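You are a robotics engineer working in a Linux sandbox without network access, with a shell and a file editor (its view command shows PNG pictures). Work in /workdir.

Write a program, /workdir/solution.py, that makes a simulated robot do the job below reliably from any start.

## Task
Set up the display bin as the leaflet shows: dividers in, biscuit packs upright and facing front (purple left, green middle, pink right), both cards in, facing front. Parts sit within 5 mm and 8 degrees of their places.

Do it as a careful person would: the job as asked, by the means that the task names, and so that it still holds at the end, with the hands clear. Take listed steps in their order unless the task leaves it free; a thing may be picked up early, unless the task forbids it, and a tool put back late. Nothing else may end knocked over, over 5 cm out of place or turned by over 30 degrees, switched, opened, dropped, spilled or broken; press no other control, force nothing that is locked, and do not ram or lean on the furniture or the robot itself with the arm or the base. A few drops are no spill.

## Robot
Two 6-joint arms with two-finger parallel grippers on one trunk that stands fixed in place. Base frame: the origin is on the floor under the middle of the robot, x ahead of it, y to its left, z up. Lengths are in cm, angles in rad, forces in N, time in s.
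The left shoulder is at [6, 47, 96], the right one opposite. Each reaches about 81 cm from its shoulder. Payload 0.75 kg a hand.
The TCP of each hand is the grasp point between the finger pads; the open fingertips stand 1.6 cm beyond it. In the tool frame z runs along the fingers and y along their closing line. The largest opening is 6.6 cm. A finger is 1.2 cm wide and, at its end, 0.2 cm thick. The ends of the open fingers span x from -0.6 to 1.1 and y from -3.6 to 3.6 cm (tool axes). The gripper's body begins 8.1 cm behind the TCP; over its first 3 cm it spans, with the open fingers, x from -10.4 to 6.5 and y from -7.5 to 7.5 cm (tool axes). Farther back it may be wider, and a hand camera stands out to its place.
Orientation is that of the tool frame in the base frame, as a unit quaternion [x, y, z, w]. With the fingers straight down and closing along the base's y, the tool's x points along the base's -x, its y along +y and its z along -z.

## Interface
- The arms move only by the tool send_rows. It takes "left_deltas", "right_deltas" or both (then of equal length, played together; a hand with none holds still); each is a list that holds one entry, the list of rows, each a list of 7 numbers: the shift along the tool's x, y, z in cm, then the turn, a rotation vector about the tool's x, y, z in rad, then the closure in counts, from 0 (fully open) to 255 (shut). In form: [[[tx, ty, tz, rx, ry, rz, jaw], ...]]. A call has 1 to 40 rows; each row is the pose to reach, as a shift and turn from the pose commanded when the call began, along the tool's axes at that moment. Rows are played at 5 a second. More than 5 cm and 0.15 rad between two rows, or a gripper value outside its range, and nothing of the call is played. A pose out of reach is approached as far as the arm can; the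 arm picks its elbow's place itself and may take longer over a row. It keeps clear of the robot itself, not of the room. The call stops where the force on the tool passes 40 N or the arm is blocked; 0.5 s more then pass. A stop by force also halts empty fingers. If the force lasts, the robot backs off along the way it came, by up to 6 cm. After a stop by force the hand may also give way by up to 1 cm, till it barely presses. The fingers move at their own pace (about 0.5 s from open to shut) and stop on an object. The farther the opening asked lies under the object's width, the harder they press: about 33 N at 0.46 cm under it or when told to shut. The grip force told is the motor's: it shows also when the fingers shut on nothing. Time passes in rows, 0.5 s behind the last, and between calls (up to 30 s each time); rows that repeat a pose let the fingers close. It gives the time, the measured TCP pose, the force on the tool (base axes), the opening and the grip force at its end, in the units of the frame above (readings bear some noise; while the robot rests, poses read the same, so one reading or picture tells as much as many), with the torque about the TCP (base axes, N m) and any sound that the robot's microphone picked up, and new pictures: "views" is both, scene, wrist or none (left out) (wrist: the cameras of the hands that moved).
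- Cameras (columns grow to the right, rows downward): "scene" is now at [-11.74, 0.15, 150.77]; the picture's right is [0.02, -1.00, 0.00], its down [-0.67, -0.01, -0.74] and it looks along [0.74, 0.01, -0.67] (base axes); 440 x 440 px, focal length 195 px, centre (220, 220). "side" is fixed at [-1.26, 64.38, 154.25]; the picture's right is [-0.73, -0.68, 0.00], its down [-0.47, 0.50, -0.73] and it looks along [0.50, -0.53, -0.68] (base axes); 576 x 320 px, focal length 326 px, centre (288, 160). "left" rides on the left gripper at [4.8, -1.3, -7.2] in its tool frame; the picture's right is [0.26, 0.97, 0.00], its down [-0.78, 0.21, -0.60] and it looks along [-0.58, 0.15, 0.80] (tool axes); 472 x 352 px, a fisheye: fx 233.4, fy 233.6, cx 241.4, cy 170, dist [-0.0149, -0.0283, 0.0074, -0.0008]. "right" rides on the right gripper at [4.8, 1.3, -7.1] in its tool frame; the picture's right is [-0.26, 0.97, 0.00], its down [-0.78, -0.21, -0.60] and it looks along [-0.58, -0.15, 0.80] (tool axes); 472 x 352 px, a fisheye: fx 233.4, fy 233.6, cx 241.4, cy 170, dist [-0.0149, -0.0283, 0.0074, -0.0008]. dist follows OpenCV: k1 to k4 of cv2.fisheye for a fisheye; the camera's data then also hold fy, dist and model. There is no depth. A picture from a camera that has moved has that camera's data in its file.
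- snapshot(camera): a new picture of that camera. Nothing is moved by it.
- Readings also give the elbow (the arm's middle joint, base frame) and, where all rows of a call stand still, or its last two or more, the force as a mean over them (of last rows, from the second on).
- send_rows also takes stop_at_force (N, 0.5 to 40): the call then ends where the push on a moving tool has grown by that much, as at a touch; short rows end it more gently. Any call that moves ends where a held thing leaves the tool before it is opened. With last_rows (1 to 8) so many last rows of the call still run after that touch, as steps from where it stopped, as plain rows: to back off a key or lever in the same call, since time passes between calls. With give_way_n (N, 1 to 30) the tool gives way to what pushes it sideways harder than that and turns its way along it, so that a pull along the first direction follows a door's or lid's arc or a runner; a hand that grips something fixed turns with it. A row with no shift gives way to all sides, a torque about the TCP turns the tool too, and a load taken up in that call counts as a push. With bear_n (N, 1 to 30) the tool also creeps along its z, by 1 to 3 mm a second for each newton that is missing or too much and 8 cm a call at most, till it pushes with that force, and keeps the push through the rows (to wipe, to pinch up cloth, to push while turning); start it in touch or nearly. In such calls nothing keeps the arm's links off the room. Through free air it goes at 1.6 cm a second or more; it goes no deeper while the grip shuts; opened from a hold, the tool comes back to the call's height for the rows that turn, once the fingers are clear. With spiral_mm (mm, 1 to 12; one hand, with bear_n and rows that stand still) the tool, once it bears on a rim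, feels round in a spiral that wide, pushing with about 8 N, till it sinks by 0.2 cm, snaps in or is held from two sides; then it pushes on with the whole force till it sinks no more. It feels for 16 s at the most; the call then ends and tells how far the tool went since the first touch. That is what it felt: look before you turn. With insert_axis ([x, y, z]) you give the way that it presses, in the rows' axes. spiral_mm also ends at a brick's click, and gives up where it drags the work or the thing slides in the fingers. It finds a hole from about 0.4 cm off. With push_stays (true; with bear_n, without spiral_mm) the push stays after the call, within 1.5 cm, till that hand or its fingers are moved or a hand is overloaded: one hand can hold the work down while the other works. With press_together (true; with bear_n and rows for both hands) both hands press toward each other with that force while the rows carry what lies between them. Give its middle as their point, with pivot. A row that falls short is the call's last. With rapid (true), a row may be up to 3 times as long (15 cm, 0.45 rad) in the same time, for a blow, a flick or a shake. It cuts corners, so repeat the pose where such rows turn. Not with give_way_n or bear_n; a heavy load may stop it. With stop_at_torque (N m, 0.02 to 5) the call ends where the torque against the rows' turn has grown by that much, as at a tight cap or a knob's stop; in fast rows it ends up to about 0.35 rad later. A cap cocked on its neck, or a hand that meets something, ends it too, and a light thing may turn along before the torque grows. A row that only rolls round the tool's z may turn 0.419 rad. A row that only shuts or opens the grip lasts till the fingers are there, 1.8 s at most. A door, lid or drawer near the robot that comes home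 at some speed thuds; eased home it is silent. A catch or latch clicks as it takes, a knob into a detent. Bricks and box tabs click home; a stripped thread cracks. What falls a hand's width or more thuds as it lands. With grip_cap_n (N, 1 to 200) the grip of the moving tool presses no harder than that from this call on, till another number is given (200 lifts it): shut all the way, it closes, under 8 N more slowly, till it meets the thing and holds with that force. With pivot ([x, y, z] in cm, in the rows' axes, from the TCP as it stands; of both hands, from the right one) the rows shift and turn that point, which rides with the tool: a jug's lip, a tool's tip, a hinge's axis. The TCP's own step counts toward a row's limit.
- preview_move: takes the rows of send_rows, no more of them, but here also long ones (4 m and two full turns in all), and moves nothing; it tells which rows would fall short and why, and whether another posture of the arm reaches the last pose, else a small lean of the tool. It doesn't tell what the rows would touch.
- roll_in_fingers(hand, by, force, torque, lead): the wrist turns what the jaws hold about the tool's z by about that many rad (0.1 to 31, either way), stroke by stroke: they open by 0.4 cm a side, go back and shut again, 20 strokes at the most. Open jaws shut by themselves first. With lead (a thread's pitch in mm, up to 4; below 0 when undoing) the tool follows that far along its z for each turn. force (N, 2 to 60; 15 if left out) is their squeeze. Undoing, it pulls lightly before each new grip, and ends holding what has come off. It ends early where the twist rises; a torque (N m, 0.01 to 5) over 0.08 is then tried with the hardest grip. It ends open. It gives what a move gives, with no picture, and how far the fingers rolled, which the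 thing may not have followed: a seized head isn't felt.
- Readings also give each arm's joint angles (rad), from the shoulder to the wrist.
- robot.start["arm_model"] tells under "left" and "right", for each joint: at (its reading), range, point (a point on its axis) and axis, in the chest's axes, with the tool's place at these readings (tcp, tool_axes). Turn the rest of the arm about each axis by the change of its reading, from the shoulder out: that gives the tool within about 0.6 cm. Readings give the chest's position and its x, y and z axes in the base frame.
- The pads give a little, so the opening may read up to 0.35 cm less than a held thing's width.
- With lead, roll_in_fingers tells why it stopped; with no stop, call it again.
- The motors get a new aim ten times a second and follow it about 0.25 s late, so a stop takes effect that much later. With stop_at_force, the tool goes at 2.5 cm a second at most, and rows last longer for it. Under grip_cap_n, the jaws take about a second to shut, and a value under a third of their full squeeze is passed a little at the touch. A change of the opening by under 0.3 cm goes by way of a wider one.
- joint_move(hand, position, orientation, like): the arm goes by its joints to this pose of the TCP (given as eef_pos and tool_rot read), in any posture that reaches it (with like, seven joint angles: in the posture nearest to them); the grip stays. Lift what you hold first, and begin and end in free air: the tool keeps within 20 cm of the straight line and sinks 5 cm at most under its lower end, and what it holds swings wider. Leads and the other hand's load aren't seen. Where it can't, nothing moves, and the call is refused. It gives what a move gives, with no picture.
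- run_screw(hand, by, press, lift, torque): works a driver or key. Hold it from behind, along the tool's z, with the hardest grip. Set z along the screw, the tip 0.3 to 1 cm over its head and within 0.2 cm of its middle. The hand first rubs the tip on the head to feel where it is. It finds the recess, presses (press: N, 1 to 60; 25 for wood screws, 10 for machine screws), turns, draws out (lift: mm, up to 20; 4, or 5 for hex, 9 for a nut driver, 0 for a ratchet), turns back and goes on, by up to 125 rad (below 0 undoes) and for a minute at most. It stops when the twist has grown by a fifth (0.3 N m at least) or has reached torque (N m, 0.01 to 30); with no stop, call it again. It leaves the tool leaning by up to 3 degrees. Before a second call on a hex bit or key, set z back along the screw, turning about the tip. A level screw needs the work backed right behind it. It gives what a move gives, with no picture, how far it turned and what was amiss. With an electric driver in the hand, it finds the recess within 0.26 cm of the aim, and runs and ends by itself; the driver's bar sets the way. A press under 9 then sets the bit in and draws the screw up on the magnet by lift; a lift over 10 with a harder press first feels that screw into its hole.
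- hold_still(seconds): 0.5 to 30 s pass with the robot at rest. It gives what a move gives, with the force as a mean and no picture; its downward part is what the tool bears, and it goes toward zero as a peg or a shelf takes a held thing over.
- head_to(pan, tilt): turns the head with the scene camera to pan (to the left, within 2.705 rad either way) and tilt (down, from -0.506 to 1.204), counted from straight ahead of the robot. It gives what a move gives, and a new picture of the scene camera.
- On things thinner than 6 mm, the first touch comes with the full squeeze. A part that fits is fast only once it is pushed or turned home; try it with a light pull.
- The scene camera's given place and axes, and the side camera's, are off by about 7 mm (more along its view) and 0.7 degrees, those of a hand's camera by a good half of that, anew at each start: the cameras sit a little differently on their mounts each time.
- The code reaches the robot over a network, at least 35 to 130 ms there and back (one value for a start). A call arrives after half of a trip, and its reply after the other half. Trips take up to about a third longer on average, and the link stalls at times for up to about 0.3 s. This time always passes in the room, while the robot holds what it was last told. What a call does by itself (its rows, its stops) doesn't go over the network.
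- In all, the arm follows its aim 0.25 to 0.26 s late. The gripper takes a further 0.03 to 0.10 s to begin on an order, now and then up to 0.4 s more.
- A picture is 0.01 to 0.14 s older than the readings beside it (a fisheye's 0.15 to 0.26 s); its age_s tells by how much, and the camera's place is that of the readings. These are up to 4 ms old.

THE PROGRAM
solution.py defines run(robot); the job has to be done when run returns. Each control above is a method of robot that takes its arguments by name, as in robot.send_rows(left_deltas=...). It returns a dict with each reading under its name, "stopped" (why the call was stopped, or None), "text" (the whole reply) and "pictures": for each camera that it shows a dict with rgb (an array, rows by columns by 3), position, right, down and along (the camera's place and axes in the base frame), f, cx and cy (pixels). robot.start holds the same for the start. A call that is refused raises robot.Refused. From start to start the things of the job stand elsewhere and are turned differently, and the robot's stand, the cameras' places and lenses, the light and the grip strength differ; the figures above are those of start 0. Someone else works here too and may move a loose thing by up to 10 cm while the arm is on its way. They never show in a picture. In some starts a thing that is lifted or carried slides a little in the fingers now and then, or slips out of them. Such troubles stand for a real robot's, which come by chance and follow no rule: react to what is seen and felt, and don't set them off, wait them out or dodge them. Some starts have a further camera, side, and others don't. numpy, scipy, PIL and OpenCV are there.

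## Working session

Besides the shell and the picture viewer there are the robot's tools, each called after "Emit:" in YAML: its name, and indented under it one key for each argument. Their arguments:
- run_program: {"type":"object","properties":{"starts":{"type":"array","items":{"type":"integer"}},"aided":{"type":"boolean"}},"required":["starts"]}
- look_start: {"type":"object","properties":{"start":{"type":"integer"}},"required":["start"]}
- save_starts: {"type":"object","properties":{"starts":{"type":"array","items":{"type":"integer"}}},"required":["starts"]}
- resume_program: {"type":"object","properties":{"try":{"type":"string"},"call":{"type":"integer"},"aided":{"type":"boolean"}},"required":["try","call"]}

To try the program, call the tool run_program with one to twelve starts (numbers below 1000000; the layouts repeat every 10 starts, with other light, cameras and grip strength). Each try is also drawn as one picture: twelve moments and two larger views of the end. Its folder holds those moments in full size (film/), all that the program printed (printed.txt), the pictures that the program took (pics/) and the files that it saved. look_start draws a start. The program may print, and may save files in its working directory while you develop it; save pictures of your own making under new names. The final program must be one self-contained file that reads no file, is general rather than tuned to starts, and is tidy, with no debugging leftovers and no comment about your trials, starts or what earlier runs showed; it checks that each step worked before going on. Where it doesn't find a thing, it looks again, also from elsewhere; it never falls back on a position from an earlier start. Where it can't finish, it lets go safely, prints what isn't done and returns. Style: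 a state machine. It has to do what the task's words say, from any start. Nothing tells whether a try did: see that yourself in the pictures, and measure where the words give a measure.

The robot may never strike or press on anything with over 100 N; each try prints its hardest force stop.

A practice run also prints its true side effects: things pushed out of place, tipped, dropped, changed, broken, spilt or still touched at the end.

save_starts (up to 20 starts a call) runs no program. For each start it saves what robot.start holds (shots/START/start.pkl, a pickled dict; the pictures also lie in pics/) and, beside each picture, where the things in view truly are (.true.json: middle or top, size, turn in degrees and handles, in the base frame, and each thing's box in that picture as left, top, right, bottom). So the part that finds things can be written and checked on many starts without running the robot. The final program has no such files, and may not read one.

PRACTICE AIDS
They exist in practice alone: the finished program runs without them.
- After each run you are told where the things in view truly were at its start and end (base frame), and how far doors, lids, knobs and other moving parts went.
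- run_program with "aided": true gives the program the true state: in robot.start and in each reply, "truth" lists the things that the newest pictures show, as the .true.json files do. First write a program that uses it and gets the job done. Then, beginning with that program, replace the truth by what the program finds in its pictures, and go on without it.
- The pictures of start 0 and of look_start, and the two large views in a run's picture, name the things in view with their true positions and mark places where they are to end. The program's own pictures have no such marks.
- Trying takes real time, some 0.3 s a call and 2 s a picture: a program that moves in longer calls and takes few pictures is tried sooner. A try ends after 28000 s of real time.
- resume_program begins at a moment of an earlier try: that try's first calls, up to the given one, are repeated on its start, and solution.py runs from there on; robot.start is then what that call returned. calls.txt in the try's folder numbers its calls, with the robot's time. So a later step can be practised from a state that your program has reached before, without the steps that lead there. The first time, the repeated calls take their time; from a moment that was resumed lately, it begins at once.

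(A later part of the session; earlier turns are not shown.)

View /workdir/v/a.png

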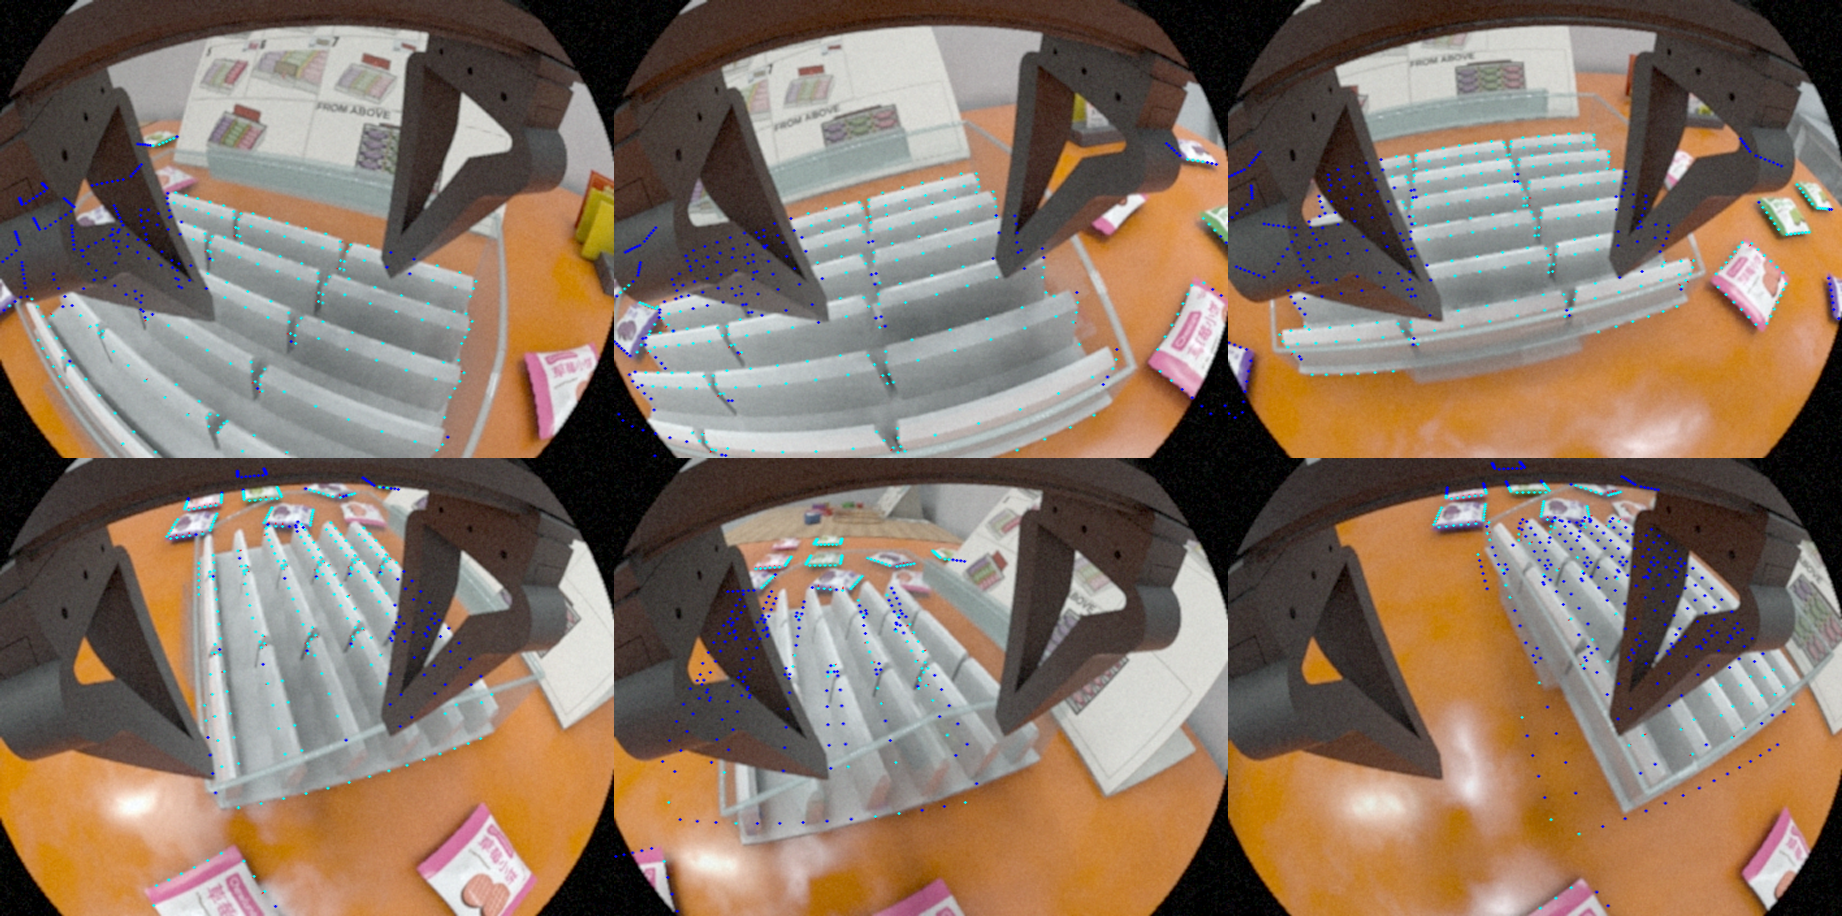

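```bash
cd /workdir && ls -la && ls runs src
```

```text
total 302820
drwxr-xr-x  8 agent agent      4096 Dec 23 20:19 .
drwxr-xr-x 22 root  root       4096 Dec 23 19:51 ..
-rw-r--r--  1 agent agent      3104 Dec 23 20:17 ba.py
-rw-r--r--  1 agent agent 104603781 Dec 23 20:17 ba1.pkl
-rw-r--r--  1 agent agent 104647070 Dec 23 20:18 ba2.pkl
-rw-r--r--  1 agent agent      4641 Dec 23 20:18 ba2.py
-rw-r--r--  1 agent agent 100731110 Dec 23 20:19 ba3.pkl
-rw-r--r--  1 agent agent      2351 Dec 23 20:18 ba3.py
-rw-r--r--  1 agent agent      4102 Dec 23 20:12 base_explore.py
-rw-r--r--  1 agent agent      3106 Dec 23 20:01 dv.py
-rw-r--r--  1 agent agent      3722 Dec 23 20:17 edge0.py
-rw-r--r--  1 agent agent      5635 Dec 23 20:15 finger.pkl
-rw-r--r--  1 agent agent      2563 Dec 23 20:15 fitfinger.py
-rw-r--r--  1 agent agent       756 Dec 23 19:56 mont.py
drwxr-xr-x  2 agent agent      4096 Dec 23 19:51 pics
drwxr-xr-x  9 agent agent      4096 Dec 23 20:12 runs
drwxr-xr-x 32 agent agent      4096 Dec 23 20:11 shots
-rw-r--r--  1 agent agent      5523 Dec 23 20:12 solution.py
drwxr-xr-x  2 agent agent      4096 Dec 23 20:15 src
drwxr-xr-x  3 agent agent      4096 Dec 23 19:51 start0
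-rw-r--r--  1 agent agent       339 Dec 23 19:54 up.py
drwxr-xr-x  2 agent agent      4096 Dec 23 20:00 v
runs:
002_start1
003_start0
004_start0
005_start0
006_start0
008_start0
008_start3

src:
a_geom.py
```

```bash
cd /workdir && cat base_explore.py && cat src/a_geom.py && cat dv.py && cat mont.py
```

```text
import numpy as np, pickle, os
from scipy.spatial.transform import Rotation as Rot
def Rq(q): return Rot.from_quat(q).as_matrix()
def Rv(v): return Rot.from_rotvec(v).as_matrix()
def rv(R): return Rot.from_matrix(R).as_rotvec()
DOWN=np.diag([-1.,1,-1])
def Rz(d): return Rv([0,0,np.radians(d)])
def Ry(d): return Rv([0,np.radians(d),0])
def Rx(d): return Rv([np.radians(d),0,0])
class X:
    def __init__(s,robot):
        s.r=robot; s.last=dict(robot.start); s.log=[]
        s.cmd={h:(np.array(s.last[h+'_eef_pos'],float),Rq(s.last[h+'_tool_rot'])) for h in('left','right')}
        s.jaw={'left':0,'right':0}
    def rec(s,o,tag=''):
        s.last.update(o); s.log.append((tag,{k:v for k,v in o.items()},{h:(c[0].copy(),c[1].copy()) for h,c in s.cmd.items()}))
        return o
    def pose(s,h): return np.array(s.last[h+'_eef_pos'],float),Rq(s.last[h+'_tool_rot'])
    def go(s,h,p,R,jaw=None,step=3.0,rstep=0.12,hold=2,views='none',tag='',**kw):
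        p0,R0=s.cmd[h]; p=np.array(p,float)
        if jaw is None: jaw=s.jaw[h]
        d=R0.T@(p-p0); w=rv(R0.T@R)
        n=int(max(1,np.ceil(np.linalg.norm(d)/step),np.ceil(np.linalg.norm(w)/rstep)))
        rows=[list(d*(i+1)/n)+list(w*(i+1)/n)+[jaw] for i in range(n)]
        rows+= [rows[-1]]*hold
        rows=[[float(x) for x in r] for r in rows]
        o=s.r.send_rows(**{h+'_deltas':[rows]},views=views,**kw)
        s.cmd[h]=(p,R); s.jaw[h]=jaw
        s.rec(o,tag)
        pm,Rm=s.pose(h)
        print(tag,h,'t',o['time'],'cmd',p.round(2),'err',(pm-p).round(2),np.degrees(rv(Rm@R.T)).round(1),'F',o.get(h+'_wrist_force'),'w',o.get(h+'_width'),o['stopped'])
        return o
    def save(s,name='log.pkl'): pickle.dump((dict(s.r.start),s.log),open(name,'wb'))
class Kin:
    def __init__(s,model,side):
        m=model[side]; s.side=side; s.sg=1 if side=='right' else -1
        s.S=np.array(m['point'][1])+[0,0,96.]
    def ik(s,p,R):
        W=np.asarray(p)-19.97*R[:,2]-s.S
        a=np.arctan2(W[1],W[0]); r=np.hypot(W[0],W[1]); D=np.linalg.norm(W)
        L1,L2=30.594,30.0
        c=(D*D-L1*L1-L2*L2)/(2*L1*L2)
        e=np.arccos(np.clip(c,-1,1))
        up=np.arctan2(r,W[2])-np.arctan2(L2*np.sin(e),L1+L2*np.cos(e))
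        q2=up-np.arctan(.2); q4=e+np.arctan(.2)
        F=Rv([0,0,a])@Rv([0,q2+q4,0])
        M=F.T@R
        q6=np.arccos(np.clip(M[2,2],-1,1)); q5=np.arctan2(M[1,2],M[0,2]); q7=np.arctan2(M[2,1],-M[2,0])
        return np.array([s.sg*a,q2,0,q4,s.sg*q5,q6,s.sg*q7]),D
def frame(z,y):
    z=np.array(z,float); z/=np.linalg.norm(z); y=np.array(y,float); y=y-z*(y@z); y/=np.linalg.norm(y)
    return np.stack([np.cross(y,z),y,z],1)
def radial(h,p,tilt,roll=0):
    a=np.degrees(np.arctan2(p[1]-(47 if h=='left' else -47),p[0]-6))
    return Rz(a)@Ry(-tilt)@DOWN@Rz(roll)
def fk(k,q):
    a=k.sg*q[0]; A=Rv([0,0,a])
    E=k.S+A@Rv([0,q[1],0])@np.array([6.,0,30]); F=A@Rv([0,q[1]+q[3],0]); W=E+30*F[:,2]
    R=F@Rv([0,0,k.sg*q[4]])@Rv([0,q[5],0])@Rv([0,0,k.sg*q[6]])
    return W+19.97*R[:,2],R
def jm(x,h,p,R,tag='jm'):
    o=x.r.joint_move(hand=h,position=[float(v) for v in p],orientation=[float(v) for v in Rot.from_matrix(R).as_quat()])
    x.cmd[h]=(np.array(p,float),R); x.rec(o,tag); return o
def jpath(x,k,h,q1,jaw=None,views='none',tag='',hold=2):
    p0,R0=x.cmd[h]; q0,_=k.ik(p0,R0)
    if jaw is None: jaw=x.jaw[h]
    for n in range(2,60):
        t=np.arange(1,n+1)/n; t=0.5*t+0.25*(1-np.cos(np.pi*t))
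        P=[(p0,R0)]+[fk(k,q0+(q1-q0)*a) for a in t]
        if all(np.linalg.norm(P[i+1][0]-P[i][0])<4.5 and np.linalg.norm(rv(P[i][1].T@P[i+1][1]))<0.145 for i in range(n)): break
    P=P[1:]+[P[-1]]*hold
    while P:
        m=next((i for i,(p,R) in enumerate(P[:40]) if np.linalg.norm(rv(R0.T@R))>2.8),min(40,len(P)))
        rows=[[float(v) for v in np.r_[R0.T@(p-p0),rv(R0.T@R),jaw]] for p,R in P[:m]]
        p0,R0=P[m-1]; P=P[m:]
        o=x.r.send_rows(**{h+'_deltas':[rows]},views='none' if P else views)
    x.cmd[h]=(p0,R0); x.jaw[h]=jaw; x.rec(o,tag)
    if o['stopped'] or 'reach' in o['text']: print(tag,o['stopped'],[l for l in o['text'].split('\n') if 'reach' in l])
    return o
import numpy as np
import cv2
from scipy.spatial.transform import Rotation

# ---------------------------------------------------------------- frames


def rot(vector):
    return cv2.Rodrigues(np.asarray(vector, float))[0]


def rotvec(R):
    return Rotation.from_matrix(R).as_rotvec()


def frame(R=None, p=None):
    M = np.eye(4)
    if R is not None:
        M[:3, :3] = R
    if p is not None:
        M[:3, 3] = p
    return M


def shift(x=0.0, y=0.0, z=0.0):
    return frame(p=(x, y, z))


def turn(axis, degrees):
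    return frame(rot(np.eye(3)["xyz".index(axis)] * np.radians(degrees)))


def inv(M):
    return frame(M[:3, :3].T, -M[:3, :3].T @ M[:3, 3])


def carry(M, points):
    return np.asarray(points, float) @ M[:3, :3].T + M[:3, 3]


def from_six(v):
    return frame(rot(v[3:6]), v[:3])


def to_six(M):
    return np.r_[M[:3, 3], rotvec(M[:3, :3])]


def unit(v):
    v = np.asarray(v, float)
    return v / (np.linalg.norm(v, axis=-1, keepdims=True) + 1e-12)


def heading(M):
    """Turn of a frame's x axis about the vertical, in degrees."""
    return float(np.degrees(np.arctan2(M[1, 0], M[0, 0])))


def wrap(degrees):
    return (degrees + 180.0) % 360.0 - 180.0


def spread(cm, degrees):
    """Six standard deviations from one for the shifts and one for the turns."""
    return np.r_[np.broadcast_to(cm, 3), np.radians(np.broadcast_to(degrees, 3))]

import numpy as np, cv2, pickle, json
from scipy.spatial.transform import Rotation as Rot
from mont import mont
exec(open('/workdir/base_explore.py').read())
np.set_printoptions(precision=2,suppress=True,linewidth=170)
def T(R=None,p=None):
    M=np.eye(4)
    if R is not None: M[:3,:3]=R
    if p is not None: M[:3,3]=p
    return M
def inv(M): return T(M[:3,:3].T,-M[:3,:3].T@M[:3,3])
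def ap(M,X): return np.asarray(X)@M[:3,:3].T+M[:3,3]
def ex(v): return T(Rv(v[3:6]),v[:3])
def lg(M): return np.r_[M[:3,3],rv(M[:3,:3])]
def camT(c):
    R=np.stack([c['right'],c['down'],c['along']],1); U,_,V=np.linalg.svd(R); return T(U@V,c['position'])
def proj(c,X):
    X=np.asarray(X,float)
    if 'dist' in c:
        r=np.hypot(X[...,0],X[...,1])+1e-9; t=np.arctan2(r,X[...,2]); k=c['dist']; t2=t*t
        td=t*(1+t2*(k[0]+t2*(k[1]+t2*(k[2]+t2*k[3]))))
        return np.stack([c['cx']+c['f']*td*X[...,0]/r,c['cy']+c['fy']*td*X[...,1]/r],-1)
    return np.stack([c['cx']+c['f']*X[...,0]/X[...,2],c['cy']+c['f']*X[...,1]/X[...,2]],-1)
def ray(c,uv):
    uv=np.asarray(uv,float); x=(uv[...,0]-c['cx'])/c['f']; y=(uv[...,1]-c['cy'])/c.get('fy',c['f'])
    if 'dist' in c:
        td=np.hypot(x,y)+1e-9; t=td.copy(); k=c['dist']
        for _ in range(12):
            t2=t*t; t=td/(1+t2*(k[0]+t2*(k[1]+t2*(k[2]+t2*k[3]))))
        return np.stack([np.sin(t)*x/td,np.sin(t)*y/td,np.cos(t)],-1)
    d=np.stack([x,y,np.ones_like(x)],-1); return d/np.linalg.norm(d,axis=-1,keepdims=True)
def truth(s):
    seen={}
    for c in ['scene','side','left','right']:
        try: d=json.load(open(f'/workdir/shots/{s}/pics/000_{c}.true.json'))
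        except Exception: continue
        for t in d['things']: seen[(t['name'],tuple(t['centre']))]=t
    return list(seen.values())
def rect(a,b,z=0): 
    P=np.array([[-a,-b,z],[a,-b,z],[a,b,z],[-a,b,z]]); return [(P[i],P[(i+1)%4]) for i in range(4)]
def draw(c,C,segs,s=2,col=(0,255,255),im=None):
    if im is None: im=cv2.resize(c['rgb'],None,fx=s,fy=s,interpolation=cv2.INTER_CUBIC)
    for a,b in segs:
        X=ap(inv(C),np.linspace(a,b,24)); ok=X[:,2]>0.25*np.linalg.norm(X,axis=1)
        if ok.sum()>1: cv2.polylines(im,[((proj(c,X[ok])+.5)*s*16-8).astype(np.int32)],False,col,1,cv2.LINE_AA,4)
    return im
def truth_segs(tr):
    S=[]
    for t in tr:
        M=T(Rz(t['yaw']),t['centre'])
        if 'pack' in t['name']: S+=[(ap(M,a),ap(M,b)) for a,b in rect(3.8,2.9,.03)]
        else:
            M=M@T(Rx(90)); S+=[(ap(M,a),ap(M,b)) for a,b in rect(t['size'][0]/2,t['size'][2]/2)]
    return S
def persp(c,C,target,fov,size=(600,450),up=(0,0,1),gain=1.0):
    z=np.array(target,float)-C[:3,3]; z/=np.linalg.norm(z); x=np.cross(z,up); x/=np.linalg.norm(x); y=np.cross(z,x)
    f=size[0]/2/np.tan(np.radians(fov/2)); u,v=np.meshgrid(np.arange(size[0])-size[0]/2,np.arange(size[1])-size[1]/2)
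    d=(u[...,None]*x+v[...,None]*y+f*z)@C[:3,:3]; uv=proj(c,d).astype(np.float32)
    im=cv2.remap(c['rgb'],uv[...,0],uv[...,1],cv2.INTER_CUBIC)
    return np.clip(im*gain,0,255).astype(np.uint8),dict(f=f,cx=size[0]/2,cy=size[1]/2,rgb=im),T(np.stack([x,y,z],1),C[:3,3])
import sys
from PIL import Image, ImageDraw
def mont(files,dst,cols=2,s=1.5,rot=False):
    ims=[]
    for f in files:
        im=Image.open(f).convert('RGB') if isinstance(f,str) else Image.fromarray(f)
        if rot: im=im.rotate(180)
        im=im.resize((int(im.width*s),int(im.height*s)),Image.BICUBIC)
        if isinstance(f,str): ImageDraw.Draw(im).text((3,3),f.split('/')[-1],fill=(255,255,0))
        ims.append(im)
    w=max(i.width for i in ims);h=max(i.height for i in ims)
    rows=(len(ims)+cols-1)//cols
    M=Image.new('RGB',(w*cols,h*rows))
    for k,i in enumerate(ims): M.paste(i,((k%cols)*w,(k//cols)*h))
    M.save(dst)
if __name__=='__main__':
    mont(sys.argv[5:],sys.argv[1],int(sys.argv[2]),float(sys.argv[3]),sys.argv[4]=='r')
```

```bash
cd /workdir && cat edge0.py && cat ba.py && cat ba2.py
```

```text
# development version of the edge engine
from dv import *
exec(open('/workdir/src/a_geom.py').read())
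def maps(pic):
    f=cv2.GaussianBlur(pic['rgb'].astype(np.float32),(0,0),0.8)+6
    R,G,B=f[...,0],f[...,1],f[...,2]; S=R+G+B
    m={'light':np.log(S),'max':np.log(f.max(2))}
    m['dark']=-np.sqrt(f.max(2))/4
    m['light']=np.sqrt(S/3)/4
    m['grey']=-(R-B)/S*3
    m['pack']=(B+2*np.maximum(0,G-.62*R))/120
    m['yellow']=(G-B-1.2*np.maximum(0,R-G))/S*3
    return m
def sample(m,uv): 
    uv=uv.astype(np.float32); sh=uv.shape[:-1]; uv=uv.reshape(sh[0],-1,2)
    return cv2.remap(m,uv[...,0],uv[...,1],cv2.INTER_LINEAR,borderMode=cv2.BORDER_REPLICATE).reshape(sh)
def match(pic,X,D,I,kind,reach):
    if 'maps' not in pic: pic['maps']=maps(pic)
    uv=proj(pic,X); t=unit(proj(pic,X+.01*D)-uv); n=np.stack([-t[:,1],t[:,0]],1)
    n*=-np.sign(((proj(pic,X+.01*I)-uv)*n).sum(1)+1e-12)[:,None]
    s=np.arange(-reach-1,reach+1.01,.5)
    P=uv[:,None,None]+s[None,:,None,None]*n[:,None,None]+np.array([-1.5,0,1.5])[None,None,:,None]*t[:,None,None]
    prof=np.zeros((len(X),len(s)))
    for k in set(kind): 
        i=kind==k; prof[i]=sample(pic['maps'][k],P[i]).mean(2)
    g=prof[:,:-4]-prof[:,4:]; s=s[2:-2]
    peak=np.zeros_like(g,bool); peak[:,1:-1]=(g[:,1:-1]>=g[:,:-2])&(g[:,1:-1]>g[:,2:])
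    sc=np.where(peak,g*np.exp(-.5*(s/(.7*reach))**2),-1); j=np.clip(sc.argmax(1),1,len(s)-2); r=np.arange(len(X))
    a,b,c=g[r,j-1],g[r,j],g[r,j+1]; off=s[j]+.5*np.clip(.5*(a-c)/np.minimum(a-2*b+c,-1e-9),-1,1)
    w=np.clip(b/.25,0,1)*(sc[r,j]>.03)
    H,W=pic['rgb'].shape[:2]
    ok=(uv[:,0]>3)&(uv[:,0]<W-4)&(uv[:,1]>3)&(uv[:,1]<H-4)
    if 'dist' in pic: ok&=np.hypot(uv[:,0]-pic['cx'],uv[:,1]-pic['cy'])<232
    return uv+off[:,None]*n,n,w*ok
def edges(L):
    X=[];D=[];I=[];K=[]
    for a,b,n,i,k in L:
        a=np.array(a,float);b=np.array(b,float)
        X.append(a+(b-a)*((np.arange(n)+.5)/n)[:,None]); D.append(np.tile(unit(b-a),(n,1))); I.append(np.tile(i,(n,1))); K+=[k]*n
    return np.vstack(X),np.vstack(D),np.vstack(I).astype(float),np.array(K)
def show(pic,uv,found,w,s=2,gam=.7):
    im=cv2.resize((255*(pic['rgb']/255.)**gam).astype(np.uint8),None,fx=s,fy=s,interpolation=cv2.INTER_CUBIC)
    for a,b,c in zip(uv,found,w):
        A=tuple(((a+.5)*s*16-8).astype(int));B=tuple(((b+.5)*s*16-8).astype(int))
        if c>0: cv2.line(im,A,B,(255,0,0),1,cv2.LINE_AA,4)
        cv2.circle(im,A,14,(0,255,255) if c>0 else (0,0,255),-1,cv2.LINE_AA,4)
    return im
def nominal(h):
    s=1 if h=='right' else -1
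    r=unit([-.257*s,.966,0]); a=np.array([-.577,-.154*s,.802]); a=unit(a-r*(a@r))
    return frame(np.stack([r,np.cross(a,r),a],1),[4.8,1.28*s,-7.2])
def grip_parts(w):
    P=[]
    for sg in(1,-1):
        f=lambda L:np.array([[x,sg*(w/2+s),z] for x,s,z in L])
        P.append(f([(-.15,0,1.65),(.8,0,1.65),(.8,.27,1.65),(-.15,.27,1.65),(1.65,1.95,-2.5),(1.65,.4,-2.5),(-3.0,.72,-6.1),(-3.0,2.6,-6.1),(1,.72,-6.1),(1,2.6,-6.1)]))
        P.append(f([(1.6,.4,-2.4),(1.6,2.,-2.4),(2.3,.45,-3.7),(2.3,2.2,-3.7),(2.45,.5,-4.7),(2.45,2.4,-4.7),(1.5,.5,-7),(1.5,3.,-7),(-2.9,.7,-7),(-2.9,3,-7)]))
    return P
def grip_mask(pic,mount,w):
    m=np.zeros(pic['rgb'].shape[:2],np.uint8); M=inv(mount)
    for P in grip_parts(w):
        X=carry(M,P)
        from scipy.spatial import ConvexHull
        for tri in ConvexHull(P).simplices:
            Q=np.vstack([np.linspace(X[tri[i]],X[tri[(i+1)%3]],8) for i in range(3)])
            cv2.fillPoly(m,[proj(pic,Q).round().astype(np.int32)],1)
    v,u=np.mgrid[:m.shape[0],:m.shape[1]]; d=ray(pic,np.stack([u,v],-1))@mount[:3,:3].T
    m|=(d[...,2]<-d[...,0]*(-6.55-mount[2,3])/(mount[0,3]+3.2)+.03)
    return cv2.dilate(m,np.ones((5,5),np.uint8))>0
from edge0 import *
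v,mm,NOM=pickle.load(open('finger.pkl','rb'))
def mount(s,h): m=mm[(s,h)]; return frame(p=m[:3])@NOM[h]@frame(rot(m[3:]))
def load(run,s):
    st,log=pickle.load(open(f'runs/{run}/log.pkl','rb')); out=[]; K={h:Kin(st['arm_model'],h) for h in('left','right')}
    prev={h:np.array(st[h+'_joint angles']) for h in K}
    for t,o,c in log:
        for h,p in o.get('pictures',{}).items():
            if h in K:
                tool=camT(p)@inv(NOM[h])
                out.append(dict(run=run,s=s,h=h,tag=t,pic=p,tool=tool,w=o[h+'_width'],q=K[h].ik(tool[:3,3],tool[:3,:3])[0],qr=np.array(o[h+'_joint angles']),qc=K[h].ik(*c[h])[0],qprev=prev[h],mount=mount(s,h),e=np.zeros(6)))
        for h in K:
            if h+'_joint angles' in o: prev[h]=np.array(o[h+'_joint angles'])
    for it in out: it['mask']=grip_mask(it['pic'],it['mount'],it['w'])
    return out
def cam(it,e=None):
    e=it['e'] if e is None else e
    return frame(rot(e[3:])@it['tool'][:3,:3],it['tool'][:3,3]+e[:3])@it['mount']
def pack_edges(tr,C,a=3.75,b=2.87,z=75.03):
    L=[]
    for t in tr:
        if 'pack' not in t['name']: continue
        M=frame(Rz(t['yaw']),[*t['centre'][:2],z]); c=carry(inv(M),C[:3,3])
        for sg in(1,-1):
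            if c[2]>-(sg*c[1]-b)*.9: L.append((carry(M,[-3.3,sg*b,0]),carry(M,[3.3,sg*b,0]),7,M[:3,1]*-sg,'pack'))
            if c[2]>-(sg*c[0]-a)*.6: L.append((carry(M,[sg*a,-2.5,0]),carry(M,[sg*a,2.5,0]),6,M[:3,0]*-sg,'pack'))
    return edges(L)
def observe(it,E,reach):
    X,D,I,K=E; M=inv(cam(it)); Xc=carry(M,X)
    f,n,w=match(it['pic'],Xc,D@M[:3,:3].T,I@M[:3,:3].T,K,reach)
    w=w*(Xc[:,2]>0)*(sample(it['mask'].astype(np.float32),proj(it['pic'],Xc)[:,None])[:,0]<.01)*(sample(it['mask'].astype(np.float32),f[:,None])[:,0]<.01)
    return f,n,w
def solve_one(it,Efn,reaches=(22,16,12,8,5,3,3),sig=spread(1.0,4)):
    for reach in reaches:
        E=Efn(cam(it)); f,n,w=observe(it,E,reach); sc=max(.5,reach/3.5)
        for _ in range(4):
            F=lambda e:((proj(it['pic'],carry(inv(cam(it,e)),E[0]))-f)*n).sum(1)
            r=F(it['e']); J=np.stack([(F(it['e']+1e-4*e)-r)/1e-4 for e in np.eye(6)],1); W=w/(1+(r/sc)**2)**2/sc**2/4
            H=J.T@(J*W[:,None]); it['e']=it['e']-np.linalg.solve(H+np.diag(1/sig**2),J.T@(W*r)+it['e']/sig**2)
    it['H']=H; it['ob']=(E,f,n,w); it['good']=(w*(np.abs(r)<1)).sum(); it['rms']=np.median(np.abs(r[w>0])) if (w>0).any() else 9
def view(it,s=1.2):
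    E,f,n,w=it['ob']; return show(it['pic'],proj(it['pic'],carry(inv(cam(it)),E[0])),f,w,s)
if __name__=='__main__':
    A=load('008_start0',0)+load('008_start3',3)+load('004_start0',0)+load('005_start0',0)
    for it in A:
        tr=truth(it['s']); solve_one(it,lambda C:pack_edges(tr,C))
        sd=np.sqrt(np.diag(np.linalg.inv(it['H']+np.diag(1/spread(1.,4)**2))))
        if it['run']=='008_start0': print(it['h'][0],it['tag'].ljust(6),it['q'][[0,1,3,4,5,6]].round(1),'e',it['e'][:3],np.degrees(it['e'][3:]).round(1),int(it['good']),round(it['rms'],2),sd[:3].max().round(2))
    for it in A: it['pic'].pop('maps',None)
    pickle.dump(A,open('ba1.pkl','wb'))
from ba import *
import sys
names='pitch t ze zr yl ys hw hm zs px py pz'.split()
def hidden(X,c,planes):
    # planes: list of (N,d) convex solids N x <= d
    out=np.zeros(len(X),bool); V=c-X
    for N,d in planes:
        a=X@N.T-d+.04; b=V@N.T
        with np.errstate(divide='ignore',invalid='ignore'): t=-a/b
        t0=np.where(b<0,t,-1).max(1); t1=np.where(b>0,t,9).min(1)
        out|=(np.maximum(t0,0)<t1)&(t0<1)
    return out
def bin_all(P):
    pitch,t,ze,zr,yl,ys,hw,hm,zs,px,py,pz=P; L=[];tag=[]
    he=hw+(hm-hw)*max(0,ze-zs)/(zr-zs)
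    for i in range(6):
        x=(i-2.5)*pitch
        for sx in(1,-1):
            up=[-sx*t,0,zr-ze]
            for a,b in((-yl+.4,-ys-.7),(-ys+.7,ys-.7),(ys+.7,yl-.4)):
                L.append(([x,a,zr],[x,b,zr],5,[sx*t,0,ze-zr],'light')); tag+=[(0,i,sx)]*5
                L.append(([x+sx*t,a,ze],[x+sx*t,b,ze],5,up,'light')); tag+=[(1,i,sx)]*5
            for y in(ys,-ys):
                for sy in(1,-1):
                    L.append(([x+sx*t,y+sy*he,ze],[x,y+sy*hm,zr],2,[0,sy,0],'light')); tag+=[(2,i,sx)]*2
                    L.append(([x+sx*t,y+sy*hw,1.0],[x+sx*t,y+sy*hw,min(zs,ze)],2,[0,sy,0],'light')); tag+=[(3,i,sx)]*2
            for sy in(1,-1):
                L.append(([x+sx*t,sy*yl,ze],[x,sy*yl,zr],2,[0,-sy,0],'grey')); tag+=[(4,i,sx,)]*2
                L.append(([x+sx*t,sy*yl,.6],[x+sx*t,sy*yl,ze],3,[0,-sy,0],'grey')); tag+=[(5,i,sx)]*3
    for s in(1,-1):
        L.append(([-px+.5,s*py,pz],[px-.5,s*py,pz],14,[0,-s,0],'grey')); tag+=[(6,s,0)]*14
        L.append(([s*px,-py+.5,pz],[s*px,-5.5,pz],6,[-s,0,0],'grey')); tag+=[(7,s,0)]*6
        L.append(([s*px,py-.5,pz],[s*px,5.5,pz],6,[-s,0,0],'grey')); tag+=[(7,s,0)]*6
    return edges(L),np.array(tag)
def bin_visible(P,c):
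    pitch,t,ze,zr,yl,ys,hw,hm,zs,px,py,pz=P
    (X,D,I,K),tag=bin_all(P); V=unit(c-X); k=tag[:,0]; sx=tag[:,2]
    roof=lambda s:(V[:,0]*s*(zr-ze)+V[:,2]*t)/np.hypot(zr-ze,t)
    ok=np.where(k==0,(roof(sx)>.25)&(roof(-sx)<0),np.where(np.isin(k,(1,2,4)),roof(sx)>.25,np.where(np.isin(k,(3,5)),V[:,0]*sx>.2,True)))
    S=[]
    for i in range(6):
        x=(i-2.5)*pitch; n=unit([zr-ze,0,t]); N=np.array([[1,0,0],[-1,0,0],[0,1,0],[0,-1,0],n,n*[-1,1,1],[0,0,-1]])
        S.append((N,np.array([x+t,t-x,yl,yl,n@[x,0,zr],(n*[-1,1,1])@[x,0,zr],0])))
    ok&=~hidden(X,c,S)
    G=X-V*((X[:,2]-pz)/V[:,2])[:,None]
    out=(np.abs(G[:,1])>py+.15)&(V[:,1]*X[:,1]<0)
    ok&=np.where(np.isin(k,(4,5)),out,True)
    return ok,tag
def binpose(b): return frame(rot([0,0,b[2]]),[b[0],b[1],74])
def all_edges(it,P,b,C,usebin=True):
    E1=pack_edges(truth_[it['s']],C); B=binpose(b)
    ok,tag=bin_visible(P,carry(inv(B),C[:3,3])); (X,D,I,K),_=bin_all(P)
    ok&=np.linalg.norm(carry(B,X)-C[:3,3],axis=1)<34
    E2=(carry(B,X[ok]),D[ok]@B[:3,:3].T,I[ok]@B[:3,:3].T,K[ok])
    return tuple(np.concatenate([a,c]) for a,c in zip(E1,E2)),ok,len(E1[0])
truth_={s:truth(s) for s in range(10)}
def joint_axes(it):
    q=it['q']; sg=1 if it['h']=='right' else -1
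    A=Rv([0,0,sg*q[0]]); F=A@Rv([0,q[1]+q[3],0]); F2=F@Rv([0,0,sg*q[4]])
    return np.stack([A[:,2],A[:,1],F[:,2],F2[:,1],it['tool'][:3,2],A[:,0]],1)
def reinit(A,names=None):
    for key in sorted(set((it['s'],it['h']) for it in A)):
        G=[it for it in A if (it['s'],it['h'])==key]; wt={id(it):float(it['good']>60 and it['rms']<.45) for it in G}
        Phi=lambda it:np.block([[np.eye(3),np.zeros((3,6))],[np.zeros((3,3)),joint_axes(it)]])
        for _ in range(5):
            H=np.diag(1/np.r_[[.3]*3,[.05]*6]**2); g=np.zeros(9)
            for it in G:
                W=np.linalg.inv(np.linalg.inv(it['H']+np.eye(6)*1e-3)+np.diag(spread(.25,.5)**2)); it['W']=W
                H=H+wt[id(it)]*Phi(it).T@W@Phi(it); g+=wt[id(it)]*Phi(it).T@W@it['e']
            th=np.linalg.solve(H,g)
            for it in G: r=it['e']-Phi(it)@th; wt[id(it)]=float(it['good']>60 and it['rms']<.45)/(1+r@it['W']@r/10)
        print(key,th[:3],np.degrees(th[3:]))
        for it in G: it['e']=Phi(it)@th
if __name__=='__main__':
    A=pickle.load(open('ba1.pkl','rb')); reinit(A)
    for it in A: solve_one(it,lambda C:pack_edges(truth_[it['s']],C),(8,6,4,3),spread(.4,4))
    reinit(A)
    for it in A: it['pic'].pop('maps',None)
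    pickle.dump(A,open('ba2.pkl','wb'))
    P=np.array([3.3,.4,2.5,3.1,12.6,4.25,.2,.45,2.2,9.5,13.2,.2]); b=[51.2,0,0]
    ims=[]
    for it in A:
        if it['run'][:3]=='004' and it['tag'] in('bin2','bin3','bin4','bin7','bin8','bin9'):
            E,ok,n=all_edges(it,P,b,cam(it)); uv=proj(it['pic'],carry(inv(cam(it)),E[0])); ims.append(show(it['pic'],uv,uv,np.ones(len(uv)),1.3))
    mont(ims,'v/a.png',3,1,True)
```

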